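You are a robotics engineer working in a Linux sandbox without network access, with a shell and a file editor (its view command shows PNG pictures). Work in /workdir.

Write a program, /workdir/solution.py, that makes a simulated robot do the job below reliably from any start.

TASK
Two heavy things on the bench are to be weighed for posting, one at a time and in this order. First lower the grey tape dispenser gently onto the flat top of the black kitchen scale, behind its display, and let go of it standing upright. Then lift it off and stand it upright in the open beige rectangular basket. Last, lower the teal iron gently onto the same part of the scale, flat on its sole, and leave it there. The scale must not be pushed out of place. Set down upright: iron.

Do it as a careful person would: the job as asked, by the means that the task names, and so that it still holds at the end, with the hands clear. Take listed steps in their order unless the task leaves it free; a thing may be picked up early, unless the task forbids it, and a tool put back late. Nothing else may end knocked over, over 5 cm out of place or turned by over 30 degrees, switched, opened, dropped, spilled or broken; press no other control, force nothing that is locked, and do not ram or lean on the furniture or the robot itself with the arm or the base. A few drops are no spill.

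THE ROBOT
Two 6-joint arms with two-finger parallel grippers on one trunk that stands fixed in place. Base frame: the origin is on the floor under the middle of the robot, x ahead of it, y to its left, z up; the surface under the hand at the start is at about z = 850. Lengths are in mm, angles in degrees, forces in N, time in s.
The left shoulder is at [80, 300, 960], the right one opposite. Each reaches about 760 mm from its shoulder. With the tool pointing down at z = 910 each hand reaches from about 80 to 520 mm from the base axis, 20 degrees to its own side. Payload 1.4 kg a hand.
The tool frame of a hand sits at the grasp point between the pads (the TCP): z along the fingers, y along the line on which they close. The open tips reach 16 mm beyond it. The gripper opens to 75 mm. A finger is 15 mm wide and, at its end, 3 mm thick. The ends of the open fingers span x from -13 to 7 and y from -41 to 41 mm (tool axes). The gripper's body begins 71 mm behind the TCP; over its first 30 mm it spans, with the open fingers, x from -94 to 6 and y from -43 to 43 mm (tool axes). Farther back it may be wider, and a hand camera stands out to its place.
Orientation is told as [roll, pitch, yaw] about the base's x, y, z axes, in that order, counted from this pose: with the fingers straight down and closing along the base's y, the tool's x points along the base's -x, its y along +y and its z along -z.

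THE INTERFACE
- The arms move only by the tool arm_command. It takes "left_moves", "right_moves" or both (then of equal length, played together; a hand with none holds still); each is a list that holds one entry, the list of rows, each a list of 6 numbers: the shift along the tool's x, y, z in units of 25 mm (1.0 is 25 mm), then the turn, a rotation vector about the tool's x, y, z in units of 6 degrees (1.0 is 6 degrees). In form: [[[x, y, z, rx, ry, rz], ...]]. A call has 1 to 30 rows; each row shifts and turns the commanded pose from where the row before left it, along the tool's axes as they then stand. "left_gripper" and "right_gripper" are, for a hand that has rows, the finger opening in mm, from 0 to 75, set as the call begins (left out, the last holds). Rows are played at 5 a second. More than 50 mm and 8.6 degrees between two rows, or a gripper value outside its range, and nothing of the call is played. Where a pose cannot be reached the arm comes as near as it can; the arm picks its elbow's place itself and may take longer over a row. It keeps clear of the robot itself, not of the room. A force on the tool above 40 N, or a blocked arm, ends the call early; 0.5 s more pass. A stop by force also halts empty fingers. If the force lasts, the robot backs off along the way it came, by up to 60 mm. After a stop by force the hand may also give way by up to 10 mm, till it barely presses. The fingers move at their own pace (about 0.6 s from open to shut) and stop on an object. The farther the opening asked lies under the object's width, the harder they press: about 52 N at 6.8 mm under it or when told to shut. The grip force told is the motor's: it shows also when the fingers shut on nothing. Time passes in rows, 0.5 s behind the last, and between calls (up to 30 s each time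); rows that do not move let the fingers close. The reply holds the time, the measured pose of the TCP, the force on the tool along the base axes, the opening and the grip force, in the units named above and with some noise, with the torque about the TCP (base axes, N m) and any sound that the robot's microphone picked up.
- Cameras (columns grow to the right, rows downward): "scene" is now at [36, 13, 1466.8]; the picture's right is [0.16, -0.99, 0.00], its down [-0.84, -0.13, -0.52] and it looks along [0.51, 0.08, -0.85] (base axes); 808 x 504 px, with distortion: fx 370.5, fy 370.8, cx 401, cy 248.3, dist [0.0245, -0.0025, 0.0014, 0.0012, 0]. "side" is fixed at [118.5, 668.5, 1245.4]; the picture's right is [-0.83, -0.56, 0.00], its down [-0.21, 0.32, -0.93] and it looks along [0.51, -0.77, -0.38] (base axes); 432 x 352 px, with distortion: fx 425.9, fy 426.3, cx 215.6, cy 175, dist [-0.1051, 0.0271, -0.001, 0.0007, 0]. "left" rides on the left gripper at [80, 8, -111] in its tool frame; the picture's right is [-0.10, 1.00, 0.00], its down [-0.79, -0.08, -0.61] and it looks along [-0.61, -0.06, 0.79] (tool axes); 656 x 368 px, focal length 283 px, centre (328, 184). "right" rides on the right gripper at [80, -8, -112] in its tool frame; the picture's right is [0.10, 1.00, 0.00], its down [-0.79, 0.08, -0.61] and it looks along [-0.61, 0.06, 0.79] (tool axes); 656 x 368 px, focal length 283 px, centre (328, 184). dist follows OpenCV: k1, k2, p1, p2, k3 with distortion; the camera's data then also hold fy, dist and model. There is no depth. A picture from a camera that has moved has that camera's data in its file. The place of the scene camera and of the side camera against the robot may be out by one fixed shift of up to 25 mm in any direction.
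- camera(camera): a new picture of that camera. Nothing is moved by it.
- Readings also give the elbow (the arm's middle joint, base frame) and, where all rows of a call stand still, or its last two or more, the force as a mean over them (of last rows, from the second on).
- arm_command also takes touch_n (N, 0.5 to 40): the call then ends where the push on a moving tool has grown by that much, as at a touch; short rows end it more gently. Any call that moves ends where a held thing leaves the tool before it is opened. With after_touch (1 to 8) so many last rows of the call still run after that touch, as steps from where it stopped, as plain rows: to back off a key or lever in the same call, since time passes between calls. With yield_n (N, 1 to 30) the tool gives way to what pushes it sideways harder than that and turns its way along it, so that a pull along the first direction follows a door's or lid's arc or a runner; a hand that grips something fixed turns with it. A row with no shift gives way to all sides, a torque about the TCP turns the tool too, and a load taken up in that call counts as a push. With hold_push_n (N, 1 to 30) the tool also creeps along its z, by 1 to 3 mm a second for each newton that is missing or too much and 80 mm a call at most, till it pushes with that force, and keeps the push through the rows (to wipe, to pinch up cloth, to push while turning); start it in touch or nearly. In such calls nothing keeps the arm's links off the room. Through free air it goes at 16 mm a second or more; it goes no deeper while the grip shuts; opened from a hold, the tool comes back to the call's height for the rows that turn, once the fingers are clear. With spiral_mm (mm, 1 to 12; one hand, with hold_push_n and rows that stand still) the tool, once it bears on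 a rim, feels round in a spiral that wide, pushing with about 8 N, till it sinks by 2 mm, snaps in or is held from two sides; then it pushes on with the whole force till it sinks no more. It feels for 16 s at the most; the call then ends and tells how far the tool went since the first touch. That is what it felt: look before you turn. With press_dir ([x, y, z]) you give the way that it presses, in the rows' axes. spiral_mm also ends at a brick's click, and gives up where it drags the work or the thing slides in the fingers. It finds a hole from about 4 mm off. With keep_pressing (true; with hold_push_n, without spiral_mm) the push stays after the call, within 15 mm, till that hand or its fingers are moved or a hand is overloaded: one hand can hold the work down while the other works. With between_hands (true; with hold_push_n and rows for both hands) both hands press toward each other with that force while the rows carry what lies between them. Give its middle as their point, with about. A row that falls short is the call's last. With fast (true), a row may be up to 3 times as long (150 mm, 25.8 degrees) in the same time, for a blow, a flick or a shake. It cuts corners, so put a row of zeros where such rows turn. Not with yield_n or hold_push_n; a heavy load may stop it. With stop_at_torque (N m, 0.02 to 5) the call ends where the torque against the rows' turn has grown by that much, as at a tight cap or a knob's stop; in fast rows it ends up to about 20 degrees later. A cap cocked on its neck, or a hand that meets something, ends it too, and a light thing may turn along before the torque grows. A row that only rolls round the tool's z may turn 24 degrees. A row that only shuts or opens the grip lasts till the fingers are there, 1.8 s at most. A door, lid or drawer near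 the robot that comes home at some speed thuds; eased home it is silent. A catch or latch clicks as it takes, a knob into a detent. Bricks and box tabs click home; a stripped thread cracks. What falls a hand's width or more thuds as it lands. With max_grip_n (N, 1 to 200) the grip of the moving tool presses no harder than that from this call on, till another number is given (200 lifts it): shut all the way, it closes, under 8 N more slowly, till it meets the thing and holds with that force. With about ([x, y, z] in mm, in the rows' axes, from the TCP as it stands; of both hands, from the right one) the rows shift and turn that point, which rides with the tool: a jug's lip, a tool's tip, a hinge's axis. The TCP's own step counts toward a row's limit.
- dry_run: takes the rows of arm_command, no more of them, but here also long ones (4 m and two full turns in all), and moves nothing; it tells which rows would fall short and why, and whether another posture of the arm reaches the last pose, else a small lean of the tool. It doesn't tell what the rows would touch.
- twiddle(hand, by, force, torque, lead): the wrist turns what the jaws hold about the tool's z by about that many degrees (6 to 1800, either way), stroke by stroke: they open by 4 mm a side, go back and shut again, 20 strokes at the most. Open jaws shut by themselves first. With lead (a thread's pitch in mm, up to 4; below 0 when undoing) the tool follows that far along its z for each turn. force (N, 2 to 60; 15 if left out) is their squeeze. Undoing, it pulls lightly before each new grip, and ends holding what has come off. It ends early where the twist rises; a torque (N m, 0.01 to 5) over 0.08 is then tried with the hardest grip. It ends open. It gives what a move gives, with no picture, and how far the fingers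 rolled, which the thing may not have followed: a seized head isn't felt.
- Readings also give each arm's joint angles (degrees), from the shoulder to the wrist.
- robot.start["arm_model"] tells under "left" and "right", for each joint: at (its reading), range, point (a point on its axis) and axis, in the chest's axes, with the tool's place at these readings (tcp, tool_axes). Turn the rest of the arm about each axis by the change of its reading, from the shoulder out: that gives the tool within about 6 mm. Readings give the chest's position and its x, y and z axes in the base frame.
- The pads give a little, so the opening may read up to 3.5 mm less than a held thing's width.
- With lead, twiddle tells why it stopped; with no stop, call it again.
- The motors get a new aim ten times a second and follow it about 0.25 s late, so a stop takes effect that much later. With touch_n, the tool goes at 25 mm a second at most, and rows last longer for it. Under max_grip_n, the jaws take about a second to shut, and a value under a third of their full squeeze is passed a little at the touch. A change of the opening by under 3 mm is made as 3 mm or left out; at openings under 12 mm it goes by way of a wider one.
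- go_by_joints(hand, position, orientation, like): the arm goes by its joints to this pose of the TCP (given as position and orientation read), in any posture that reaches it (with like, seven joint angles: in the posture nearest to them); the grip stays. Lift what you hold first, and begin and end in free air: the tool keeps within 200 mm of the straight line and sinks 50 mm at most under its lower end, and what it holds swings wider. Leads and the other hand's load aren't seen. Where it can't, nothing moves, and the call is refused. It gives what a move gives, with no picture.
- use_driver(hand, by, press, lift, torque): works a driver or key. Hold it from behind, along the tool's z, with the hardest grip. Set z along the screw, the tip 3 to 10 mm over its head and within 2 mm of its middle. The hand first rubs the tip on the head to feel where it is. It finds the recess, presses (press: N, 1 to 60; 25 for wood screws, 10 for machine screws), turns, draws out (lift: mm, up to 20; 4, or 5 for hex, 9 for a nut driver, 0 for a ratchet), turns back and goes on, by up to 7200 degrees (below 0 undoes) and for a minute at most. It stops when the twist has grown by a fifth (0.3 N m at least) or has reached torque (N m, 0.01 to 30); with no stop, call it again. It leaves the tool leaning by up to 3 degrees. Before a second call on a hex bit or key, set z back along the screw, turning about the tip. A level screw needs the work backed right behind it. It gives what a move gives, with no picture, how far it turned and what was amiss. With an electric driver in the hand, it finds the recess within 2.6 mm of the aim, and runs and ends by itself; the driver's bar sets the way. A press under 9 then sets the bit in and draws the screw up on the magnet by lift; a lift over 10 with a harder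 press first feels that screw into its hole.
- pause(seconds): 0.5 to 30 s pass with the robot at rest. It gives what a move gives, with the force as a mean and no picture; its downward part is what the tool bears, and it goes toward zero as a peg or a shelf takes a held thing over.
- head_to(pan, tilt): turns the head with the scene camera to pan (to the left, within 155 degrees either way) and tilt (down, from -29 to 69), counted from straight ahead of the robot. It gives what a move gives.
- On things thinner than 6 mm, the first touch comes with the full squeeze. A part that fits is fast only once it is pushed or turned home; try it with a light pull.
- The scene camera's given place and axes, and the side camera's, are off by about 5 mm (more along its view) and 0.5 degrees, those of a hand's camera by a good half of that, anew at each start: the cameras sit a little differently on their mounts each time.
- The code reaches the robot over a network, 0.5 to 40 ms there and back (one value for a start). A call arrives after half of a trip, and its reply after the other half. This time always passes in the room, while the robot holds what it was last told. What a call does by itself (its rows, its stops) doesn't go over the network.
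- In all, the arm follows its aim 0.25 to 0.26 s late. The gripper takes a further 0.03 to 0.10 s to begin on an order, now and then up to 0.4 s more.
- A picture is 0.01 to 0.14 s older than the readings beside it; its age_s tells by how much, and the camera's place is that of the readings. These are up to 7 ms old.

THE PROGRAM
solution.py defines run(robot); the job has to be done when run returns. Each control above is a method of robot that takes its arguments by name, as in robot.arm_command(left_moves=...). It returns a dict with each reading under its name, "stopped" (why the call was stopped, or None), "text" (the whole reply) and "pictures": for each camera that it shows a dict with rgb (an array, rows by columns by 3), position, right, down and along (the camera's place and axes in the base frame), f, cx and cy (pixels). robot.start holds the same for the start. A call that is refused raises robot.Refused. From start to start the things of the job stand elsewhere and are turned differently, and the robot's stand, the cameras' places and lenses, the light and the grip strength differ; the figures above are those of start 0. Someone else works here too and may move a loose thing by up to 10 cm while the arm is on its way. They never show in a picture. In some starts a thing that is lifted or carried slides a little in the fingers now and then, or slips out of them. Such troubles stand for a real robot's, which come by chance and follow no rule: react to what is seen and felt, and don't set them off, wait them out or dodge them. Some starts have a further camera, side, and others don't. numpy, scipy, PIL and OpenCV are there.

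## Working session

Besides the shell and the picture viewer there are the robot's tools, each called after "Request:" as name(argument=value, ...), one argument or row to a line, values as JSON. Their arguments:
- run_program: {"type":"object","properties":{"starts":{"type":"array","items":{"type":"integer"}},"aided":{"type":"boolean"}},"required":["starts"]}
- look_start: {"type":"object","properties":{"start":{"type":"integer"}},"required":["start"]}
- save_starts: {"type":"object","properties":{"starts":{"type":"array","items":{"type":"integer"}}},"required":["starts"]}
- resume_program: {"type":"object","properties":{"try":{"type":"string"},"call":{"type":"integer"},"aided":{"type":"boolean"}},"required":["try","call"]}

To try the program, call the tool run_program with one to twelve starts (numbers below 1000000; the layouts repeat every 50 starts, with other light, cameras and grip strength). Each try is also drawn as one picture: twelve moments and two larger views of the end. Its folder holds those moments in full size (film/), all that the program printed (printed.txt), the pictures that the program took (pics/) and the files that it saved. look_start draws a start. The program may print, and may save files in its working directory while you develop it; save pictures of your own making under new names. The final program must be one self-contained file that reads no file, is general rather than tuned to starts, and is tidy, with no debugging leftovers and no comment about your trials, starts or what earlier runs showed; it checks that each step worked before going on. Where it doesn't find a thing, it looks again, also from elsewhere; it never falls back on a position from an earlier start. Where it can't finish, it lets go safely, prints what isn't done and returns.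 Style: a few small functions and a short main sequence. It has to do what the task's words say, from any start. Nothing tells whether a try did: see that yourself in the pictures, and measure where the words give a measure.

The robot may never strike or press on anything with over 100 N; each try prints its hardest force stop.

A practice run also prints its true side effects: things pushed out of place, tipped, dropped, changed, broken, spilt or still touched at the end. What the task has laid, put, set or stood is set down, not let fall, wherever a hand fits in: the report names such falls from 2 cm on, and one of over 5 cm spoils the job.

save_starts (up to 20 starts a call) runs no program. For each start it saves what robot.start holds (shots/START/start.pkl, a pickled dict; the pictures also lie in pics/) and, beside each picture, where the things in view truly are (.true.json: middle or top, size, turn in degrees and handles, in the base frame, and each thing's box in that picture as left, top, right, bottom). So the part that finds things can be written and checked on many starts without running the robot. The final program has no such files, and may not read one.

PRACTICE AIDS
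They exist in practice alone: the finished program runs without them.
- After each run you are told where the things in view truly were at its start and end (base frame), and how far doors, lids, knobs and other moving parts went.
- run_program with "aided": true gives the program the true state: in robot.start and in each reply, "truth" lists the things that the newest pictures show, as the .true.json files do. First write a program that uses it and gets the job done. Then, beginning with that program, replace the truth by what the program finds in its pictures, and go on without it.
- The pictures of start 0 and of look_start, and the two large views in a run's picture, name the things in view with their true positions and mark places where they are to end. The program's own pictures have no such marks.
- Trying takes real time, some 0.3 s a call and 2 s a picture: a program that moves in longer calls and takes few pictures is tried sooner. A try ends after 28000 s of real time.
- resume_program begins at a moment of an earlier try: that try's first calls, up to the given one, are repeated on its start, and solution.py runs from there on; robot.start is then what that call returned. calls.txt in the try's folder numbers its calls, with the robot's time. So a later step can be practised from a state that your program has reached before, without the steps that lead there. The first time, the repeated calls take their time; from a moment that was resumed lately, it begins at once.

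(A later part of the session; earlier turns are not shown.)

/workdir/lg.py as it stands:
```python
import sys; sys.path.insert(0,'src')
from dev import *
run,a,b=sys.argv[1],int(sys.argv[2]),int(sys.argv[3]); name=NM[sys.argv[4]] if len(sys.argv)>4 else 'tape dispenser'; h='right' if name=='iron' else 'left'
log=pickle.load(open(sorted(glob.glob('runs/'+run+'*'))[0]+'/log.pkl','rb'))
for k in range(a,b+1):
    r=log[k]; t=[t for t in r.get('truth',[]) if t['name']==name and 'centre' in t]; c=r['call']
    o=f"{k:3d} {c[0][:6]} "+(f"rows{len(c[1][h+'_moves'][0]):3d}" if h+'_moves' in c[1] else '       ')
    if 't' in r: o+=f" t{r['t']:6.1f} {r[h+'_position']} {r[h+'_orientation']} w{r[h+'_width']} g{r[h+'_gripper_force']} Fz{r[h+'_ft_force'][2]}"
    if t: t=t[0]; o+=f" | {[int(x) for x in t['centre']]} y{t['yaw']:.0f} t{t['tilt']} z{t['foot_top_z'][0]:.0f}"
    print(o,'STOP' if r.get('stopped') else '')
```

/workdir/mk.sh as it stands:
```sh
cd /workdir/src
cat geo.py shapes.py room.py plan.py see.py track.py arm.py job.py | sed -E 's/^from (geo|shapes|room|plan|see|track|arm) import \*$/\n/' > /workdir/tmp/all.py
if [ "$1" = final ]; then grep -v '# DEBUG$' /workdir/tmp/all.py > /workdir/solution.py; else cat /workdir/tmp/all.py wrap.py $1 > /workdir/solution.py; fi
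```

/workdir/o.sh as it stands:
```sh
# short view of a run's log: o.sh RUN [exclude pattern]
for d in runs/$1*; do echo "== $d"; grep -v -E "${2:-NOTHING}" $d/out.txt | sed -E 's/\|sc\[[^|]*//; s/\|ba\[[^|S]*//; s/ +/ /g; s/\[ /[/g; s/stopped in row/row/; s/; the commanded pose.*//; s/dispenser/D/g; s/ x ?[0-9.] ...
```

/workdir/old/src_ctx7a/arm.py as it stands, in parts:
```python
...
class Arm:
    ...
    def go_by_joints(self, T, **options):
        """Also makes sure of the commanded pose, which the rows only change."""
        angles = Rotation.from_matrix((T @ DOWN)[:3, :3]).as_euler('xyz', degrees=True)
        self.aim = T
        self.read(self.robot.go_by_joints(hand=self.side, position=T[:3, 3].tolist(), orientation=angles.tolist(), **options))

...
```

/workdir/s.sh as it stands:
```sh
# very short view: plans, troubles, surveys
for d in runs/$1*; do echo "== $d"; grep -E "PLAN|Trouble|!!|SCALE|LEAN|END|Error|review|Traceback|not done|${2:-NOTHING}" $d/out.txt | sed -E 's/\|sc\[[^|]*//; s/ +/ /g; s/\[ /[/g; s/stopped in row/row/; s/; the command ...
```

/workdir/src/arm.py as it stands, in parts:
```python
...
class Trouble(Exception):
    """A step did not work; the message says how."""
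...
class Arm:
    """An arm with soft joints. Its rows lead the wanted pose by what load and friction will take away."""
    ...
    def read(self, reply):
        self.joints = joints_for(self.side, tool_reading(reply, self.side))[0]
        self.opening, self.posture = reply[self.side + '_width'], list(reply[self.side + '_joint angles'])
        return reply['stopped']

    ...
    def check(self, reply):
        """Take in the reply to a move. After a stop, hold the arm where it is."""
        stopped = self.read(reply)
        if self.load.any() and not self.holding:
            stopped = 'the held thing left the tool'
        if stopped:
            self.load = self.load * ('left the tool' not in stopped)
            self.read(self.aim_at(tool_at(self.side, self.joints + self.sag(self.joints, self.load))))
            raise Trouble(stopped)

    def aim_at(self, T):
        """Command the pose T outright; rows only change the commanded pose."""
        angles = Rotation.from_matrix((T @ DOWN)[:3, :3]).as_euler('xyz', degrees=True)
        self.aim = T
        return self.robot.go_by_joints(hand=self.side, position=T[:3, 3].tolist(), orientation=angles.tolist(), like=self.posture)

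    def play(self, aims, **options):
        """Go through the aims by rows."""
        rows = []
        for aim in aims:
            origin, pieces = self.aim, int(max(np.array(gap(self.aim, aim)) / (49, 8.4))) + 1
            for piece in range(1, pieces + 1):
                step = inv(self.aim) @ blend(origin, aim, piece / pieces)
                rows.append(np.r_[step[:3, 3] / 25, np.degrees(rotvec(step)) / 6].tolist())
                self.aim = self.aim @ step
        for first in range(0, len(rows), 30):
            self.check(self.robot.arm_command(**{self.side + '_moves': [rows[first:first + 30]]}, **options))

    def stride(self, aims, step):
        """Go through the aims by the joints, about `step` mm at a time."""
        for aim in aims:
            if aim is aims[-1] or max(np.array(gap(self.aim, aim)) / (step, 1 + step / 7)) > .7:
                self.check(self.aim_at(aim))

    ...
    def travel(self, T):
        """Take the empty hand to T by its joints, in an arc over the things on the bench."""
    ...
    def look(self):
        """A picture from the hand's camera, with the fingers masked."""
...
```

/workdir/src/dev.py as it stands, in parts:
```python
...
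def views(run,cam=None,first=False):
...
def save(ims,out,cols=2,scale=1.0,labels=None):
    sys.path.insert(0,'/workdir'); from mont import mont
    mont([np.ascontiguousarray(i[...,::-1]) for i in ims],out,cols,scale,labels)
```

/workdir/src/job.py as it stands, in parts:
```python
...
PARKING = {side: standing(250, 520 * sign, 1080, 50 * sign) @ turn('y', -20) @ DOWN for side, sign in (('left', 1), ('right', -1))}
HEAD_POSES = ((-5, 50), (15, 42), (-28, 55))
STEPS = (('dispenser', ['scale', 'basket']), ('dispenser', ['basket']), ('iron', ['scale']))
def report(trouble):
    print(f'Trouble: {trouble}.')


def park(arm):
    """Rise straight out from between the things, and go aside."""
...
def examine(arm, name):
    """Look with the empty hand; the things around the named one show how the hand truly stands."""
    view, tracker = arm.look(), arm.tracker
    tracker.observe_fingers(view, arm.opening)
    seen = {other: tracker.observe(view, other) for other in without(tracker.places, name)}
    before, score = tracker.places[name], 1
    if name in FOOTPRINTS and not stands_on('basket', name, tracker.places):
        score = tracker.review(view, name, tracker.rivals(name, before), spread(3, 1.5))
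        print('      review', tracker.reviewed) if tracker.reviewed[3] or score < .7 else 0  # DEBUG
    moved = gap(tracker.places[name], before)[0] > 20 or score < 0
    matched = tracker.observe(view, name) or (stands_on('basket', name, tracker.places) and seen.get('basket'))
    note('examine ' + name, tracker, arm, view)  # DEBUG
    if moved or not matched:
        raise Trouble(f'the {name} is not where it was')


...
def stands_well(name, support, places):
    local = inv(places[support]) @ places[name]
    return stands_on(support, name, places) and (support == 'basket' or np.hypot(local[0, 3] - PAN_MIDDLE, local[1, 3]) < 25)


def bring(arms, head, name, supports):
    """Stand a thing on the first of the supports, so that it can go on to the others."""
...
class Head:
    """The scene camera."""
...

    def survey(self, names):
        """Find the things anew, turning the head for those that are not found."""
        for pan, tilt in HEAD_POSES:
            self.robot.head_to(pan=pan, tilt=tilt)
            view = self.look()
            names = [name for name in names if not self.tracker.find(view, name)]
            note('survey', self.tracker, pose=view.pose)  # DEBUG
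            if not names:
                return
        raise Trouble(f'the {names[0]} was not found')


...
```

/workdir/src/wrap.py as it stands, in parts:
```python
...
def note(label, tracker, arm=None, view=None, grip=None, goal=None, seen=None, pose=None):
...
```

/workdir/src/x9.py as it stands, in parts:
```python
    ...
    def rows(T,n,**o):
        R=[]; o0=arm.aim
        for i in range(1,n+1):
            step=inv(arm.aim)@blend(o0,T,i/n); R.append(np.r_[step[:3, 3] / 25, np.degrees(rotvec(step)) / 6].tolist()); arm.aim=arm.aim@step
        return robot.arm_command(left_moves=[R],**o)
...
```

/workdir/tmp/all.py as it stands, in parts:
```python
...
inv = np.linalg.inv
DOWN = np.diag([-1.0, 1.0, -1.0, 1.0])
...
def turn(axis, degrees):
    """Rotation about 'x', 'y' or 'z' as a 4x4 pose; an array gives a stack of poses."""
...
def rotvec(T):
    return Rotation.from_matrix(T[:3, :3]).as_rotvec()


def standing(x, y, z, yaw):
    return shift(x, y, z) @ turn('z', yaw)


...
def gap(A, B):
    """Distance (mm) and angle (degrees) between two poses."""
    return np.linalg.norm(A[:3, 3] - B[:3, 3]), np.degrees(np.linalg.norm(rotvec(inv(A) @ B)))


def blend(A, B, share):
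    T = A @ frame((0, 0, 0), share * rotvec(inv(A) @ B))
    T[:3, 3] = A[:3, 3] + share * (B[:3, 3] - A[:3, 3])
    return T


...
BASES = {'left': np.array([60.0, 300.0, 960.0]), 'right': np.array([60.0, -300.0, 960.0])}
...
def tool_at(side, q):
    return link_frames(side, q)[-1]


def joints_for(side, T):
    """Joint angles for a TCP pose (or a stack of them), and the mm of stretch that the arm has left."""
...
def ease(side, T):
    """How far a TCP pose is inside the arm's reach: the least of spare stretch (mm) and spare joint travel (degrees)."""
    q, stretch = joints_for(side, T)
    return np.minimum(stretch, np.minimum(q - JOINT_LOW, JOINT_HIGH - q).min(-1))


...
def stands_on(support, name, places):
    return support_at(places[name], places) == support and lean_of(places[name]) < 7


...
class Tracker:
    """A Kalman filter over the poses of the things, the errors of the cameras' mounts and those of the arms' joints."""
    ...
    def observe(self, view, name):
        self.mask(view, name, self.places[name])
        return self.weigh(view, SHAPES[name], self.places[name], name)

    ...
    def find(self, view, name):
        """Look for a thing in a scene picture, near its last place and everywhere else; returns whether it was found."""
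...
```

Request:
run_program(
  starts=[12,16,1],
  aided=true,
)

```text
start 12: the program ran to its end; ended at 305 s after 170 calls; force stops 0; side effects: none; picture: runs/033_start12/film.png
truly, at the start (base frame, mm): tape dispenser middle [446.0, 57.0, 886.0], turned -32.0 degrees; kitchen scale pan top [478.0, -150.0, 868.0], turned -90.0 degrees; scrap basket top [712.0, -31.0, 856.0], turned -62.0 degrees; iron middle [613.0, -395.0, 926.0], turned 92.0 degrees; felt square middle [442.0, 288.0, 851.0], its own corners [[350.0, 398.0, 851.0], [331.0, 202.0, 851.0], [528.0, 182.0, 852.0], [548.0, 378.0, 851.0]], 100% lying open; kitchen scale tare button middle [374.0, -205.0, 869.0], slid to -0.0 (shut 0.0, open 2.0); kitchen scale middle [460.0, -150.0, 859.0], turned -90.0 degrees; tailors chalk drawer middle [536.0, -103.0, 688.0], slid to 0.0 (shut 0.0, open 382.0); linen square middle [715.0, 286.0, 851.0], its own corners [[606.0, 383.0, 852.0], [615.0, 188.0, 851.0], [812.0, 196.0, 853.0], [803.0, 390.0, 853.0]], 100% lying open; drum carder crank middle [546.0, 570.0, 996.0], turned to 0.0 degrees (shut 0.0, open 360.0); drum carder drum middle [650.0, 570.0, 960.0], turned to 0.0 degrees (shut 0.0, open 360.0); scrap basket middle [712.0, -31.0, 885.0], turned -62.0 degrees; big beads drawer middle [536.0, -103.0, 510.0], slid to 0.0 (shut 0.0, open 382.0)
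truly, at the end (base frame, mm): tape dispenser middle [714.0, -29.0, 892.0], turned 137.0 degrees; kitchen scale pan top [478.0, -150.0, 868.0], turned -90.0 degrees; iron middle [485.0, -151.0, 944.0], turned 92.0 degrees; drum carder crank middle [546.0, 570.0, 996.0], turned to 0.0 degrees (shut 0.0, open 360.0); foil board middle [170.0, -800.0, 852.0], turned -180.0 degrees; felt square middle [442.0, 288.0, 851.0], its own corners [[350.0, 398.0, 851.0], [331.0, 202.0, 851.0], [528.0, 182.0, 852.0], [548.0, 378.0, 851.0]], 100% lying open; kitchen scale tare button middle [374.0, -205.0, 869.0], slid to -0.0 (shut 0.0, open 2.0); wool feed board middle [470.0, 770.0, 862.0], turned -90.0 degrees; drum carder drum middle [650.0, 570.0, 960.0], turned to 0.0 degrees (shut 0.0, open 360.0)
truly, parts that move: kitchen scale tare button slides from 0 (shut) to 2 (open) mm: -0 at the start, -0 to -0 on the way, -0 at the end; tailors chalk drawer slides from 0 (shut) to 382 (open) mm: 0 at the start, 0 to 0 on the way, 0 at the end; drum carder crank turns from 0 (shut) to 360 (open) degrees: 0 at the start, 0 to 0 on the way, 0 at the end; drum carder drum turns from 0 (shut) to 360 (open) degrees: 0 at the start, 0 to 0 on the way, 0 at the end; big beads drawer slides from 0 (shut) to 382 (open) mm: 0 at the start, 0 to 0 on the way, 0 at the end; iron heat dial turns from 0 (shut) to 270 (open) degrees: 0 at the start, 0 to 0 on the way, 0 at the end; drum carder licker turns from 0 (shut) to 360 (open) degrees: -0 at the start, -0 to -0 on the way, -0 at the end; embossing mill crank turns from 0 (shut) to 1080 (open) degrees: 0 at the start, 0 to 0 on the way, 0 at the end

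start 16: the program ran to its end; ended at 283 s after 180 calls; force stops 0; side effects: none; picture: runs/033_start16/film.png
truly, at the start (base frame, mm): tape dispenser middle [437.0, 134.0, 886.0], turned -150.0 degrees; kitchen scale pan top [528.0, -100.0, 868.0], turned -90.0 degrees; scrap basket top [810.0, 94.0, 856.0], turned -141.0 degrees; iron middle [634.0, -438.0, 926.0], turned 37.0 degrees; felt square middle [492.0, 338.0, 851.0], its own corners [[400.0, 448.0, 851.0], [381.0, 252.0, 851.0], [578.0, 232.0, 852.0], [598.0, 428.0, 851.0]], 100% lying open; kitchen scale tare button middle [424.0, -155.0, 869.0], slid to -0.0 (shut 0.0, open 2.0); kitchen scale middle [510.0, -100.0, 859.0], turned -90.0 degrees; iron heat dial middle [646.0, -429.0, 929.0], turned to 0.0 degrees (shut 0.0, open 270.0); tailors chalk drawer middle [586.0, -53.0, 688.0], slid to 0.0 (shut 0.0, open 382.0); linen square middle [765.0, 336.0, 851.0], its own corners [[656.0, 433.0, 852.0], [665.0, 238.0, 851.0], [862.0, 246.0, 853.0], [853.0, 440.0, 853.0]], 100% lying open; drum carder crank middle [596.0, 620.0, 996.0], turned to 0.0 degrees (shut 0.0, open 360.0); drum carder drum middle [700.0, 620.0, 960.0], turned to 0.0 degrees (shut 0.0, open 360.0)
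truly, at the end (base frame, mm): tape dispenser middle [776.0, 85.0, 892.0], turned 172.0 degrees; kitchen scale pan top [528.0, -100.0, 868.0], turned -90.0 degrees; iron middle [529.0, -92.0, 944.0], turned 91.0 degrees; foil board middle [220.0, -750.0, 852.0], turned -180.0 degrees; embossing mill crank middle [100.0, -833.0, 1001.0], turned to 0.0 degrees (shut 0.0, open 1080.0); drum carder crank middle [596.0, 620.0, 996.0], turned to 0.0 degrees (shut 0.0, open 360.0); felt square middle [492.0, 338.0, 851.0], its own corners [[400.0, 448.0, 851.0], [381.0, 252.0, 851.0], [578.0, 232.0, 852.0], [598.0, 428.0, 851.0]], 100% lying open
truly, parts that move: kitchen scale tare button slides from 0 (shut) to 2 (open) mm: -0 at the start, -0 to -0 on the way, -0 at the end; iron heat dial turns from 0 (shut) to 270 (open) degrees: 0 at the start, 0 to 0 on the way, 0 at the end; tailors chalk drawer slides from 0 (shut) to 382 (open) mm: 0 at the start, 0 to 0 on the way, 0 at the end; drum carder crank turns from 0 (shut) to 360 (open) degrees: 0 at the start, 0 to 0 on the way, 0 at the end; drum carder drum turns from 0 (shut) to 360 (open) degrees: 0 at the start, 0 to 0 on the way, 0 at the end; embossing mill crank turns from 0 (shut) to 1080 (open) degrees: 0 at the start, 0 to 0 on the way, 0 at the end; big beads drawer slides from 0 (shut) to 382 (open) mm: 0 at the start, 0 to 0 on the way, 0 at the end

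start 1: the program ran to its end; ended at 247 s after 168 calls; force stops 0; side effects: none; picture: runs/033_start1/film.png
truly, at the start (base frame, mm): tape dispenser middle [400.0, 183.0, 886.0], turned -159.0 degrees; kitchen scale pan top [528.0, -50.0, 868.0], turned -90.0 degrees; scrap basket top [794.0, 89.0, 856.0], turned 15.0 degrees; iron middle [475.0, -314.0, 926.0], turned 153.0 degrees; felt square middle [492.0, 388.0, 851.0], its own corners [[400.0, 498.0, 851.0], [381.0, 302.0, 851.0], [578.0, 282.0, 852.0], [598.0, 478.0, 851.0]], 100% lying open; iron heat dial middle [462.0, -307.0, 929.0], turned to 0.0 degrees (shut 0.0, open 270.0); kitchen scale tare button middle [424.0, -105.0, 869.0], slid to -0.0 (shut 0.0, open 2.0); foil board middle [220.0, -700.0, 852.0], turned -180.0 degrees; kitchen scale middle [510.0, -50.0, 859.0], turned -90.0 degrees; linen square middle [765.0, 386.0, 851.0], its own corners [[656.0, 483.0, 852.0], [665.0, 288.0, 851.0], [862.0, 296.0, 853.0], [853.0, 490.0, 853.0]], 100% lying open; tailors chalk drawer middle [586.0, -3.0, 688.0], slid to 0.0 (shut 0.0, open 382.0); drum carder crank middle [596.0, 670.0, 996.0], turned to 0.0 degrees (shut 0.0, open 360.0); scrap basket middle [794.0, 89.0, 885.0], turned 15.0 degrees
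truly, at the end (base frame, mm): tape dispenser middle [790.0, 91.0, 892.0], turned 165.0 degrees; kitchen scale pan top [528.0, -50.0, 868.0], turned -90.0 degrees; iron middle [523.0, -47.0, 944.0], turned -100.0 degrees; foil board middle [220.0, -700.0, 852.0], turned -180.0 degrees; embossing mill crank middle [100.0, -783.0, 1001.0], turned to 0.0 degrees (shut 0.0, open 1080.0); felt square middle [492.0, 388.0, 851.0], its own corners [[400.0, 498.0, 851.0], [381.0, 302.0, 851.0], [578.0, 282.0, 852.0], [598.0, 478.0, 851.0]], 100% lying open; drum carder crank middle [596.0, 670.0, 996.0], turned to 0.0 degrees (shut 0.0, open 360.0); embossing mill bed middle [200.0, -900.0, 885.0], slid to 0.0 (shut 0.0, open 200.0); embossing mill pattern roll middle [100.0, -900.0, 916.0], turned to 0.0 degrees (shut 0.0, open 360.0)
truly, parts that move: iron heat dial turns from 0 (shut) to 270 (open) degrees: 0 at the start, 0 to 0 on the way, 0 at the end; kitchen scale tare button slides from 0 (shut) to 2 (open) mm: -0 at the start, -0 to -0 on the way, -0 at the end; tailors chalk drawer slides from 0 (shut) to 382 (open) mm: 0 at the start, 0 to 0 on the way, 0 at the end; drum carder crank turns from 0 (shut) to 360 (open) degrees: 0 at the start, 0 to 0 on the way, 0 at the end; embossing mill bed slides from 0 (shut) to 200 (open) mm: 0 at the start, 0 to 0 on the way, 0 at the end; big beads drawer slides from 0 (shut) to 382 (open) mm: 0 at the start, 0 to 0 on the way, 0 at the end; embossing mill pattern roll turns from 0 (shut) to 360 (open) degrees: 0 at the start, 0 to 0 on the way, 0 at the end; embossing mill crank turns from 0 (shut) to 1080 (open) degrees: 0 at the start, 0 to 0 on the way, 0 at the end
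```

```bash
cd /workdir; sh s.sh 033
```

```text
== runs/033_start1
PLAN left D ['scale', 'basket'] 1.8 [10 0 23] 40 spot [18 0] 125
PLAN left D ['basket'] 1.1 [34 0 67] 66 spot [-8 6] 150
PLAN right iron ['scale'] 0.11 [14.7 1 120.6] 41 spot [18 0] -100
 review ('iron', 0.65, 0.65, False, array([0., 0]))
 review ('iron', 0.62, 0.62, False, array([0., 0]))
END 246.5
== runs/033_start12
PLAN turn 8.86 0.68 [2 0 22] 10
PLAN left D ['scale', 'basket'] 0.63 [10 0 23] 40 spot [18 0] 120
PLAN left D ['basket'] 0.6 [34 0 67] 66 spot [0 0] 18
PLAN right iron ['scale'] 0.11 [6.6 -1.9 125.4] 32 spot [18 0] 90
END 304.8
== runs/033_start16
PLAN left D ['scale', 'basket'] 168.55 [10 0 23] 40 spot [18 0] 130
 review ('D', -0.99, -0.73, False, array([90., 1]))
Trouble: the D is not where it was.
PLAN left D ['scale', 'basket'] 175.34 [10 0 23] 40 spot [18 0] 130
PLAN left D ['basket'] 133.35 [34 0 67] 66 spot [-16 0] 132
PLAN right iron ['scale'] 0.2 [14.4 -3 121.1] 51 spot [18 0] 90
 review ('iron', 0.39, 0.39, False, array([0., 0]))
 review ('iron', 0.69, 0.69, False, array([0., 0]))
END 282.8
```

```bash
cd /workdir; sh o.sh 033_start16 'examine|survey|review|relaxed'; python lg.py 033_start16 120 168 iron | cut -c1-130 | awk 'NR%2==0'
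```

```text
== runs/033_start16
PLAN left D ['scale', 'basket'] 168.55 [10 0 23] 40 spot [18 0] 130
Trouble: the D is not where it was.
PLAN left D ['scale', 'basket'] 175.34 [10 0 23] 40 spot [18 0] 130
 26 68.5 held D m0.24 n349 w58 grip[9.8 0 23.5] rot[0.4 1.2 0.5] seen ba0.3 |di[9 0 0]-0 z850 t0
 29 73.3 held D m0.30 n347 w58 grip[9.6 -0.1 23.6] rot[-0.1 0.9 0.1] seen ba0.3 |di[9 1 2]-0 z895 t1
 31 82.8 over off[0.5 -0.4 -2.2] [-0.1 0.2 -0.2]
 32 82.8 held D m0.40 n351 w58 grip[8.3 0.2 24.6] rot[0.3 -0.2 -0.2] seen sc0.6 ba0.3 ir0.3 |di[9 -3 2]0 z892 t1
 35 89.3 near off[-0.2 -0.3 -1.2] [0.1 0.2 0.1]
 36 92.1 touch off[1.2 -0.8 3.1] [-0.3 -0.2 -0 ]
 37 94.6 borne off[-0.2 -0.5 0.8] [-0.6 -0.7 -0.1]
PLAN left D ['basket'] 133.35 [34 0 67] 66 spot [-16 0] 132
 59 145.1 held D m0.37 n273 w19 grip[35 -0.2 64.4] rot[-0.3 -0.3 0.1] seen sc0.5 ba0.5 ir0.3 |di[8 -6 2]-0 z868 t0
 68 151.9 held D m0.39 n279 w19 grip[35.2 -0.1 64.3] rot[0.1 0.4 -0 ] seen sc0.5 ba0.6 ir0.3 |di[8 -5 3]-0 z890 t1
 82 163.9 over off[-0.2 0.8 -3.5] [0.2 0.5 0 ]
 83 163.9 held D m0.30 n274 w19 grip[35.4 0 64.7] rot[-0 0.5 -0.1] seen |di[18 2 19]0 z927 t14
 90 169.3 above off[-0 -0.1 1.9] [0.3 0.1 0.2]
102 178.7 in off[2.8 0.5 7.5] [-0.2 -1.7 0.1]
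113 187.2 near off[-0.3 2.2 -6 ] [0.6 0.4 0.3]
117 190.2 touch off[1 -0.5 1.5] [-0.3 -0.7 -0.1]
118 192.8 borne off[-2.8 -0.4 -2.5] [-0.1 0.4 -0.3]
PLAN right iron ['scale'] 0.2 [14.4 -3 121.1] 51 spot [18 0] 90
134 231.6 held iron m0.31 n295 w29 grip[15.2 -3.7 120.3] rot[0 0 0] seen sc0.0 ba0.3 di0.0 |ir[9 -4 0]-2 z850 t0
143 238.1 held iron m0.31 n295 w29 grip[15.2 -3.7 120.3] rot[-0 -0 -0] seen sc0.0 ba0.3 di0.4 |ir[9 -4 3]-2 z891 t0
159 250.8 over off[-2.5 -0.7 -1.3] [-0.2 0.3 0.1]
160 250.8 held iron m0.31 n295 w29 grip[15.2 -3.7 120.3] rot[0 -0 -0] seen sc0.8 ba0.6 di0.5 |ir[8 -7 1]-2 z894 t0
165 254.8 near off[-1 0.9 0 ] [0 0.1 0.1]
171 259.4 touch off[1.4 1.5 0.7] [1.1 -0.1 -0 ]
172 261.9 borne off[2.7 0 -3.1] [0.9 -0.1 -0.5]
END 282.8
121 arm_co         t 200.1 [250.4, -520.3, 1080.3] [-0.1, -20.2, -50.0] w75.0 g0.1 Fz-0.9 | [634, -438, 926] y37 t0 z850 
123 arm_co         t 209.0 [250.4, -520.3, 1080.3] [-0.1, -20.2, -50.0] w75.0 g0.1 Fz-0.6 | [634, -438, 926] y37 t0 z850 
125 head_t         t 210.8 [250.4, -520.3, 1080.3] [-0.1, -20.1, -50.0] w75.0 g0.1 Fz-0.3 | [634, -438, 926] y37 t0 z850 
127 arm_co rows 26 t 219.8 [564.8, -472.3, 1052.3] [-30.6, -44.0, 57.8] w75.0 g0.0 Fz1.4 | [634, -438, 926] y37 t0 z850 
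129 arm_co rows 11 t 223.7 [610.7, -439.1, 1002.3] [-24.4, -35.4, 53.0] w75.0 g0.0 Fz-1.8 | [634, -438, 926] y37 t0 z850 
131 arm_co rows 14 t 228.3 [651.0, -429.9, 959.4] [-27.5, -42.7, 57.3] w75.0 g0.0 Fz-1.4 | [634, -438, 926] y37 t0 z850 
133 arm_co rows  3 t 231.6 [651.8, -429.5, 961.9] [-27.5, -42.2, 57.4] w29.1 g57.9 Fz-0.5 | [634, -438, 926] y37 t0 z850 
135 go_by_         t 232.6 [652.3, -429.1, 962.8] [-27.8, -42.3, 57.6] w29.1 g56.9 Fz-2.8 | [634, -438, 926] y37 t0 z850 
137 go_by_         t 234.2 [653.3, -430.0, 964.4] [-28.2, -42.2, 58.0] w29.1 g56.9 Fz-5.3 | [635, -439, 926] y37 t0 z850 
139 go_by_         t 235.7 [652.1, -428.6, 972.2] [-27.3, -42.0, 57.4] w29.1 g57.0 Fz-19.0 | [633, -438, 932] y37 t1 z855 
141 go_by_         t 237.3 [652.0, -429.4, 1005.6] [-27.9, -42.1, 57.8] w29.1 g57.5 Fz-16.0 | [632, -438, 965] y37 t0 z889 
143 camera         | [632, -438, 968] y37 t0 z891 
145 go_by_         t 239.9 [643.2, -405.1, 1007.8] [-28.5, -42.1, 62.0] w29.1 g57.3 Fz-6.8 | [625, -414, 967] y40 t0 z891 
147 go_by_         t 241.6 [625.7, -349.6, 1009.1] [-28.2, -42.5, 70.3] w29.1 g58.0 Fz-14.2 | [609, -361, 969] y49 t0 z893 
149 go_by_         t 243.1 [608.6, -298.6, 1011.0] [-28.5, -42.9, 78.8] w29.1 g57.2 Fz-9.5 | [594, -310, 971] y57 t0 z894 
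151 go_by_         t 244.7 [586.2, -242.9, 1010.7] [-27.8, -42.9, 86.9] w29.1 g57.2 Fz-7.2 | [573, -255, 970] y66 t0 z894 
153 go_by_         t 246.2 [568.1, -188.6, 1011.5] [-28.3, -43.2, 96.2] w29.1 g57.7 Fz-8.2 | [557, -202, 971] y75 t0 z895 
155 go_by_         t 247.7 [551.2, -145.3, 1009.8] [-28.0, -43.0, 102.7] w29.1 g57.9 Fz-16.3 | [541, -159, 969] y82 t0 z893 
157 go_by_         t 249.3 [533.6, -100.4, 1011.1] [-27.7, -43.3, 110.1] w29.1 g57.4 Fz-16.8 | [525, -113, 970] y90 t0 z894 
159 go_by_         t 250.8 [528.2, -85.6, 1011.4] [-28.1, -43.2, 112.8] w29.1 g57.7 Fz-12.8 | [521, -100, 970] y92 t0 z894 
161 go_by_         t 251.8 [532.1, -81.6, 1004.5] [-29.6, -43.5, 113.4] w29.1 g57.4 Fz-8.8 | [525, -95, 963] y91 t1 z885 
163 go_by_         t 253.3 [534.5, -80.6, 995.8] [-30.2, -43.2, 113.8] w29.1 g57.0 Fz-13.2 | [527, -92, 955] y92 t2 z876 
165 go_by_         t 254.8 [534.2, -79.4, 993.8] [-29.9, -43.2, 113.6] w29.1 g57.8 Fz-11.3 | [527, -92, 953] y92 t1 z874 
167 go_by_         t 256.4 [534.2, -80.1, 988.5] [-29.6, -43.2, 113.3] w29.1 g57.3 Fz-7.8 | [526, -92, 947] y91 t1 z869 
```

```bash
cd /workdir; python - <<'E'
s=open('src/arm.py').read()
s=s.replace('''        self.aim = T
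        return self.robot.go_by_joints(hand=self.side, position=T[:3, 3].tolist(), orientation=angles.tolist(), like=self.posture)
''','''        try:
            reply = self.robot.go_by_joints(hand=self.side, position=T[:3, 3].tolist(), orientation=angles.tolist(), like=self.posture)
        except self.robot.Refused:
            reply = self.send(self.rows_through([T])[:30])
        self.aim = T
        return reply
''')
a=s.index("    def play(self, aims"); b=s.index("    def stride(self")
s=s[:a]+'''    def rows_through(self, aims):
        way = [self.aim]
        for A, B in zip([self.aim, *aims], aims):
            pieces = int(max(np.array(gap(A, B)) / (49, 8.4))) + 1
            way += [blend(A, B, (piece + 1) / pieces) for piece in range(pieces)]
        return [np.r_[step[:3, 3] / 25, np.degrees(rotvec(step)) / 6].tolist() for step in inv(way[:-1]) @ way[1:]]

    def send(self, rows, **options):
        return self.robot.arm_command(**{self.side + '_moves': [rows]}, **options)

    def play(self, aims, **options):
        """Go through the aims by rows."""
        rows, self.aim = self.rows_through(aims), aims[-1]
        for first in range(0, len(rows), 30):
            self.check(self.send(rows[first:first + 30], **options))

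'''+s[b:]
s=s.replace('''            self.load = self.load * ('left the tool' not in stopped)
''','''            self.aim, self.load = tool_at(self.side, self.joints), self.load * ('left the tool' not in stopped)
''')
open('src/arm.py','w').write(s)

s=open('src/job.py').read()
s=s.replace('''HEAD_POSES =''','''LOOKOUTS = {side: standing(400, 170 * sign, 1130, -15 * sign) @ turn('y', -62) @ DOWN for side, sign in (('left', 1), ('right', -1))}
HEAD_POSES =''')
s=s.replace('''    matched = tracker.observe(view, name) or (stands_on('basket', name, tracker.places) and seen.get('basket'))
''','''    matched = tracker.observe(view, name) or (seen.get('basket') if stands_on('basket', name, tracker.places) else score > .7)
''').replace("before, score = tracker.places[name], 1","before, score = tracker.places[name], 0")
a=s.index("    def survey(self, names)")
s=s[:a]+'''    def views(self):
        """Pictures of the bench: from the head, turned one way after another, and then from each hand."""
        for pan, tilt in HEAD_POSES:
            self.robot.head_to(pan=pan, tilt=tilt)
            yield self.look()
        for arm in self.arms.values():
            arm.travel(LOOKOUTS[arm.side])
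            view = arm.look()
            park(arm)
            yield view

    def survey(self, names):
        """Find the things anew, looking again for those that are not found."""
        for view in self.views():
            names = [name for name in names if not self.tracker.find(view, name)]
            note('survey', self.tracker, pose=view.pose)  # DEBUG
            if not names:
                return
        raise Trouble(f'the {names[0]} was not found')


def check_result(head, scale_before):
    places = head.tracker.places
    head.survey(['dispenser'])
    if not stands_well('dispenser', 'basket', places):
        raise Trouble('the dispenser does not stand in the basket any more')
    if gap(places['scale'], scale_before)[0] > 30:
        raise Trouble('the scale is out of place')


def run(robot):
    tracker = Tracker()
    arms = {side: Arm(robot, side, tracker) for side in BASES}
    head = Head(robot, tracker, arms)
    steps = list(STEPS)
    try:
        for arm in arms.values():
            park(arm)
        head.survey(['scale', 'basket', 'iron', 'dispenser'])
        scale_before = tracker.places['scale']
        while steps:
            bring(arms, head, *steps[0])
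            steps.pop(0)
        check_result(head, scale_before)
    except (Trouble, robot.Refused) as trouble:
        report(trouble)
        for name, supports in steps:
            print(f'Not done: {name} to the {supports[0]}.')
'''
open('src/job.py','w').write(s)
E
cat > src/x11.py <<'E'

HEAD_POSES=()
def _run(robot):
    tracker = Tracker()
    arms = {side: Arm(robot, side, tracker) for side in BASES}
    head = Head(robot, tracker, arms)
    for arm in arms.values(): park(arm)
    for view in head.views():
        for name in ['scale', 'basket', 'iron', 'dispenser']:
            print(view.camera, name, tracker.find(view, name), tracker.reviewed)
        note('survey', tracker, pose=view.pose)
E
python -c "
import sys; sys.path.insert(0,'src')
from job import *
for s in BASES: print(joints_for(s,LOOKOUTS[s]), ease(s,LOOKOUTS[s]))"; sh mk.sh x11.py
```

```text
(array([-24.05012191, -19.40298917, 106.33838371,  31.36316354,
         7.98340449,  -4.27650698]), np.float64(159.3941434893258)) 56.63683645628661
(array([ 24.05012191, -19.40298917, 106.33838371,  31.36316354,
        -7.98340449,   4.27650698]), np.float64(159.3941434893258)) 56.63683645628661
```

Request:
run_program(
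  starts=[2],
  aided=true,
)

```text
start 2: the program ran to its end; ended at 46 s after 14 calls; force stops 0; side effects: none; picture: runs/034_start2/film.png
truly, at the start (base frame, mm): tape dispenser middle [388.0, 248.0, 886.0], turned -46.0 degrees; kitchen scale pan top [478.0, 0.0, 868.0], turned -90.0 degrees; scrap basket top [717.0, 173.0, 856.0], turned -102.0 degrees; iron middle [640.0, -273.0, 926.0], turned -54.0 degrees; felt square middle [442.0, 438.0, 851.0], its own corners [[350.0, 548.0, 851.0], [331.0, 352.0, 851.0], [528.0, 332.0, 852.0], [548.0, 528.0, 851.0]], 100% lying open; kitchen scale tare button middle [374.0, -55.0, 869.0], slid to -0.0 (shut 0.0, open 2.0); iron heat dial middle [649.0, -285.0, 929.0], turned to 0.0 degrees (shut 0.0, open 270.0); drum carder crank middle [546.0, 720.0, 996.0], turned to 0.0 degrees (shut 0.0, open 360.0); kitchen scale middle [460.0, 0.0, 859.0], turned -90.0 degrees; drum carder drum middle [650.0, 720.0, 960.0], turned to 0.0 degrees (shut 0.0, open 360.0); wool feed board middle [470.0, 920.0, 862.0], turned -90.0 degrees; linen square middle [715.0, 436.0, 851.0], its own corners [[606.0, 533.0, 852.0], [615.0, 338.0, 851.0], [812.0, 346.0, 853.0], [803.0, 540.0, 853.0]], 100% lying open; foil board middle [170.0, -650.0, 852.0], turned -180.0 degrees; tailors chalk drawer middle [536.0, 47.0, 688.0], slid to 0.0 (shut 0.0, open 382.0)
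truly, at the end (base frame, mm): tape dispenser middle [388.0, 248.0, 886.0], turned -46.0 degrees; kitchen scale pan top [478.0, 0.0, 868.0], turned -90.0 degrees; scrap basket top [717.0, 173.0, 856.0], turned -102.0 degrees; iron middle [640.0, -273.0, 926.0], turned -54.0 degrees; foil board middle [170.0, -650.0, 852.0], turned -180.0 degrees; felt square middle [442.0, 438.0, 851.0], its own corners [[350.0, 548.0, 851.0], [331.0, 352.0, 851.0], [528.0, 332.0, 852.0], [548.0, 528.0, 851.0]], 100% lying open; drum carder crank middle [546.0, 720.0, 996.0], turned to 0.0 degrees (shut 0.0, open 360.0); embossing mill bed middle [150.0, -850.0, 885.0], slid to 0.0 (shut 0.0, open 200.0); embossing mill pattern roll middle [50.0, -850.0, 916.0], turned to 0.0 degrees (shut 0.0, open 360.0)
truly, parts that move: kitchen scale tare button slides from 0 (shut) to 2 (open) mm: -0 at the start, -0 to -0 on the way, -0 at the end; iron heat dial turns from 0 (shut) to 270 (open) degrees: 0 at the start, 0 to 0 on the way, 0 at the end; drum carder crank turns from 0 (shut) to 360 (open) degrees: 0 at the start, 0 to 0 on the way, 0 at the end; drum carder drum turns from 0 (shut) to 360 (open) degrees: 0 at the start, 0 to 0 on the way, 0 at the end; tailors chalk drawer slides from 0 (shut) to 382 (open) mm: 0 at the start, 0 to 0 on the way, 0 at the end; embossing mill bed slides from 0 (shut) to 200 (open) mm: 0 at the start, 0 to 0 on the way, 0 at the end; embossing mill pattern roll turns from 0 (shut) to 360 (open) degrees: 0 at the start, 0 to 0 on the way, 0 at the end
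```

```bash
cd /workdir; cut -c1-160 runs/034*/out.txt; ls runs/034*/pics; python - <<'E'
import glob
from PIL import Image
fs=sorted(glob.glob('runs/034*/pics/*.png'))[-2:]
ims=[Image.open(f) for f in fs]; W=sum(i.width for i in ims); o=Image.new('RGB',(W,ims[0].height))
for k,i in enumerate(ims): o.paste(i,(k*i.width,0))
o.resize((W*3//4,o.height*3//4)).save('tmp/v.png')
E
```

```text
left scale False ('scale', -0.0, -0.0, False, array([0., 0.]))
left basket False ('basket', 0.0, 0.0, False, array([0., 0.]))
left iron False ('iron', 0.06, 0.07, False, array([30.,  1.]))
left dispenser False ('dispenser', 0.52, 0.52, False, array([0., 0.]))
 10  28.4 survey            
right scale False ('scale', -0.0, -0.0, False, array([0., 0.]))
right basket False ('basket', 0.52, 0.52, False, array([0., 0.]))
right iron False ('iron', -0.01, -0.01, False, array([31.,  1.]))
right dispenser False ('dispenser', 0.45, 0.45, False, array([0., 0.]))
 14  45.7 survey            
END 45.7
000_left.json
000_left.png
000_right.json
000_right.png
000_scene.json
000_scene.png
000_side.json
000_side.png
011_left.json
011_left.png
017_right.json
017_right.png
```

View /workdir/tmp/v.png

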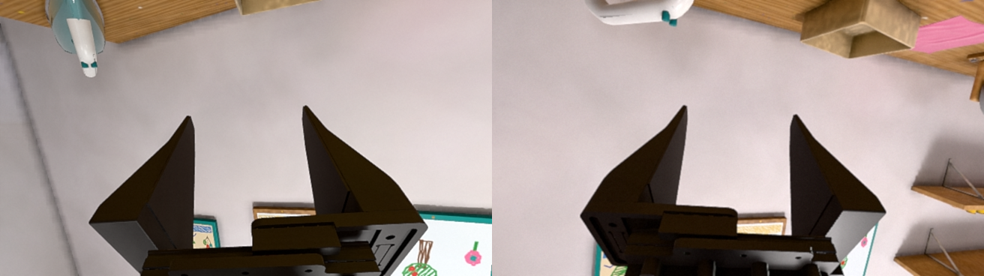

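```bash
cd /workdir; sed -i "s/standing(400, 170 \* sign, 1130, -15 \* sign) @ turn('y', -62)/standing(380, 190 * sign, 1120, -12 * sign) @ turn('y', -16)/" src/job.py; python -c "
import sys; sys.path.insert(0,'src')
from job import *
for s in BASES: print(joints_for(s,LOOKOUTS[s]), ease(s,LOOKOUTS[s]))"; sh mk.sh x11.py
```

```text
(array([-19.04397583,  21.80868814,  43.14401475,  99.16194451,
         1.93706458,  -6.77368992]), np.float64(16.869149463106396)) -11.161944513308043
(array([19.04397583, 21.80868814, 43.14401475, 99.16194451, -1.93706458,
        6.77368992]), np.float64(16.869149463106396)) -11.161944513308043
```

Request:
run_program(
  starts=[2],
  aided=true,
)

```text
start 2: the program ran to its end; ended at 43 s after 14 calls; force stops 0; side effects: none; picture: runs/035_start2/film.png
truly, at the start (base frame, mm): tape dispenser middle [388.0, 248.0, 886.0], turned -46.0 degrees; kitchen scale pan top [478.0, 0.0, 868.0], turned -90.0 degrees; scrap basket top [717.0, 173.0, 856.0], turned -102.0 degrees; iron middle [640.0, -273.0, 926.0], turned -54.0 degrees; felt square middle [442.0, 438.0, 851.0], its own corners [[350.0, 548.0, 851.0], [331.0, 352.0, 851.0], [528.0, 332.0, 852.0], [548.0, 528.0, 851.0]], 100% lying open; kitchen scale tare button middle [374.0, -55.0, 869.0], slid to -0.0 (shut 0.0, open 2.0); iron heat dial middle [649.0, -285.0, 929.0], turned to 0.0 degrees (shut 0.0, open 270.0); drum carder crank middle [546.0, 720.0, 996.0], turned to 0.0 degrees (shut 0.0, open 360.0); kitchen scale middle [460.0, 0.0, 859.0], turned -90.0 degrees; drum carder drum middle [650.0, 720.0, 960.0], turned to 0.0 degrees (shut 0.0, open 360.0); wool feed board middle [470.0, 920.0, 862.0], turned -90.0 degrees;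 linen square middle [715.0, 436.0, 851.0], its own corners [[606.0, 533.0, 852.0], [615.0, 338.0, 851.0], [812.0, 346.0, 853.0], [803.0, 540.0, 853.0]], 100% lying open; foil board middle [170.0, -650.0, 852.0], turned -180.0 degrees; tailors chalk drawer middle [536.0, 47.0, 688.0], slid to 0.0 (shut 0.0, open 382.0)
truly, at the end (base frame, mm): tape dispenser middle [388.0, 248.0, 886.0], turned -46.0 degrees; kitchen scale pan top [478.0, 0.0, 868.0], turned -90.0 degrees; scrap basket top [717.0, 173.0, 856.0], turned -102.0 degrees; iron middle [640.0, -273.0, 926.0], turned -54.0 degrees; foil board middle [170.0, -650.0, 852.0], turned -180.0 degrees; felt square middle [442.0, 438.0, 851.0], its own corners [[350.0, 548.0, 851.0], [331.0, 352.0, 851.0], [528.0, 332.0, 852.0], [548.0, 528.0, 851.0]], 100% lying open; drum carder crank middle [546.0, 720.0, 996.0], turned to 0.0 degrees (shut 0.0, open 360.0); embossing mill bed middle [150.0, -850.0, 885.0], slid to 0.0 (shut 0.0, open 200.0); embossing mill pattern roll middle [50.0, -850.0, 916.0], turned to 0.0 degrees (shut 0.0, open 360.0)
truly, parts that move: kitchen scale tare button slides from 0 (shut) to 2 (open) mm: -0 at the start, -0 to -0 on the way, -0 at the end; iron heat dial turns from 0 (shut) to 270 (open) degrees: 0 at the start, 0 to 0 on the way, 0 at the end; drum carder crank turns from 0 (shut) to 360 (open) degrees: 0 at the start, 0 to 0 on the way, 0 at the end; drum carder drum turns from 0 (shut) to 360 (open) degrees: 0 at the start, 0 to 0 on the way, 0 at the end; tailors chalk drawer slides from 0 (shut) to 382 (open) mm: 0 at the start, 0 to 0 on the way, 0 at the end; embossing mill bed slides from 0 (shut) to 200 (open) mm: 0 at the start, 0 to 0 on the way, 0 at the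 end; embossing mill pattern roll turns from 0 (shut) to 360 (open) degrees: 0 at the start, 0 to 0 on the way, 0 at the end
```

```bash
cd /workdir; cut -c1-160 runs/035*/out.txt; python - <<'E'
import glob
from PIL import Image
fs=sorted(glob.glob('runs/035*/pics/*.png'))[-2:]
ims=[Image.open(f) for f in fs]; W=sum(i.width for i in ims); o=Image.new('RGB',(W,ims[0].height))
for k,i in enumerate(ims): o.paste(i,(k*i.width,0))
o.resize((W*3//4,o.height*3//4)).save('tmp/v.png')
E
```

```text
left scale True ('scale', 1.8, 1.8, False, array([0., 0.]))
left basket True ('basket', 1.06, 1.06, False, array([0., 0.]))
left iron False ('iron', 0.44, 0.44, False, array([0., 0.]))
left dispenser False ('dispenser', 0.53, 0.53, False, array([0., 0.]))
 10  27.2 survey             |sc[ 9 -2  0]3 |ba[ 0 12  0]2
right scale True ('dispenser', 0.53, 0.53, False, array([0., 0.]))
right basket True ('dispenser', 0.53, 0.53, False, array([0., 0.]))
right iron True ('iron', 1.51, 1.51, False, array([0., 0.]))
right dispenser False ('dispenser', -0.2, -0.02, False, array([90.,  0.]))
 14  43.4 survey             |sc[2 7 0]1 |ba[ 7 16  0]1 |ir[6 6 0]2
END 43.4
```

View /workdir/tmp/v.png

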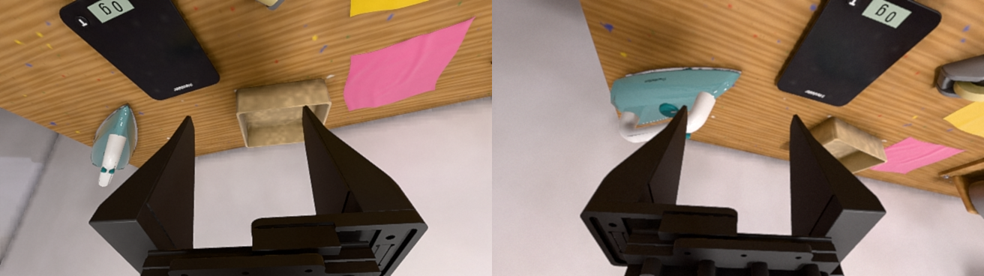

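```bash
cd /workdir; python -c "
import sys; sys.path.insert(0,'src')
from job import *
for x,y,z,l in ((280,200,1070,15),(260,200,1080,16),(280,210,1090,20),(250,200,1060,10)):
    T=standing(x,y,z,-18)@turn('y',-l)@DOWN; print(x,z,l,joints_for('left',T)[0].round(), ease('left',T).round())"
sed -i "s/standing(380, 190 \* sign, 1120, -12 \* sign) @ turn('y', -16)/standing(280, 210 * sign, 1080, -18 * sign) @ turn('y', -17)/" src/job.py; sh mk.sh x11.py
```

```text
280 1070 15 [-24.  -7.  90.  83.   2.  -6.] 5.0
260 1080 16 [-27. -11.  90.  85.   2.  -8.] 3.0
280 1090 20 [-23. -11.  88.  83.   2.  -4.] 5.0
250 1060 10 [-27.  -9.  93.  86.   2.  -9.] 2.0
```

Request:
run_program(
  starts=[2],
  aided=true,
)

```text
start 2: the program ran to its end; ended at 45 s after 14 calls; force stops 0; side effects: none; picture: runs/036_start2/film.png
truly, at the start (base frame, mm): tape dispenser middle [388.0, 248.0, 886.0], turned -46.0 degrees; kitchen scale pan top [478.0, 0.0, 868.0], turned -90.0 degrees; scrap basket top [717.0, 173.0, 856.0], turned -102.0 degrees; iron middle [640.0, -273.0, 926.0], turned -54.0 degrees; felt square middle [442.0, 438.0, 851.0], its own corners [[350.0, 548.0, 851.0], [331.0, 352.0, 851.0], [528.0, 332.0, 852.0], [548.0, 528.0, 851.0]], 100% lying open; kitchen scale tare button middle [374.0, -55.0, 869.0], slid to -0.0 (shut 0.0, open 2.0); iron heat dial middle [649.0, -285.0, 929.0], turned to 0.0 degrees (shut 0.0, open 270.0); drum carder crank middle [546.0, 720.0, 996.0], turned to 0.0 degrees (shut 0.0, open 360.0); kitchen scale middle [460.0, 0.0, 859.0], turned -90.0 degrees; drum carder drum middle [650.0, 720.0, 960.0], turned to 0.0 degrees (shut 0.0, open 360.0); wool feed board middle [470.0, 920.0, 862.0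], turned -90.0 degrees; linen square middle [715.0, 436.0, 851.0], its own corners [[606.0, 533.0, 852.0], [615.0, 338.0, 851.0], [812.0, 346.0, 853.0], [803.0, 540.0, 853.0]], 100% lying open; foil board middle [170.0, -650.0, 852.0], turned -180.0 degrees; tailors chalk drawer middle [536.0, 47.0, 688.0], slid to 0.0 (shut 0.0, open 382.0)
truly, at the end (base frame, mm): tape dispenser middle [388.0, 248.0, 886.0], turned -46.0 degrees; kitchen scale pan top [478.0, 0.0, 868.0], turned -90.0 degrees; scrap basket top [717.0, 173.0, 856.0], turned -102.0 degrees; iron middle [640.0, -273.0, 926.0], turned -54.0 degrees; foil board middle [170.0, -650.0, 852.0], turned -180.0 degrees; felt square middle [442.0, 438.0, 851.0], its own corners [[350.0, 548.0, 851.0], [331.0, 352.0, 851.0], [528.0, 332.0, 852.0], [548.0, 528.0, 851.0]], 100% lying open; drum carder crank middle [546.0, 720.0, 996.0], turned to 0.0 degrees (shut 0.0, open 360.0); embossing mill bed middle [150.0, -850.0, 885.0], slid to 0.0 (shut 0.0, open 200.0); embossing mill pattern roll middle [50.0, -850.0, 916.0], turned to 0.0 degrees (shut 0.0, open 360.0)
truly, parts that move: kitchen scale tare button slides from 0 (shut) to 2 (open) mm: -0 at the start, -0 to -0 on the way, -0 at the end; iron heat dial turns from 0 (shut) to 270 (open) degrees: 0 at the start, 0 to 0 on the way, 0 at the end; drum carder crank turns from 0 (shut) to 360 (open) degrees: 0 at the start, 0 to 0 on the way, 0 at the end; drum carder drum turns from 0 (shut) to 360 (open) degrees: 0 at the start, 0 to 0 on the way, 0 at the end; tailors chalk drawer slides from 0 (shut) to 382 (open) mm: 0 at the start, 0 to 0 on the way, 0 at the end; embossing mill bed slides from 0 (shut) to 200 (open) mm: 0 at the start, 0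 to 0 on the way, 0 at the end; embossing mill pattern roll turns from 0 (shut) to 360 (open) degrees: 0 at the start, 0 to 0 on the way, 0 at the end
```

```bash
cd /workdir; cut -c1-160 runs/036*/out.txt; sh mk.sh
```

```text
left scale False ('scale', 0.52, 0.52, False, array([0., 0.]))
left basket True ('basket', 0.86, 0.86, False, array([0., 0.]))
left iron False ('iron', -0.06, -0.01, False, array([86.,  3.]))
left dispenser True ('dispenser', 1.24, 1.24, False, array([0., 0.]))
 10  27.6 survey             |di[0 2 0]4
right scale True ('scale', 1.4, 1.4, False, array([0., 0.]))
right basket True ('scale', 1.4, 1.4, False, array([0., 0.]))
right iron True ('iron', 1.11, 1.11, False, array([0., 0.]))
right dispenser True ('dispenser', -0.18, 0.74, np.True_, array([591.,  59.]))
 14  45.5 survey             |di[ 572 -140    0]-59 |sc[ 6 18  0]0 |ir[ 4 12  0]1
END 45.5
```

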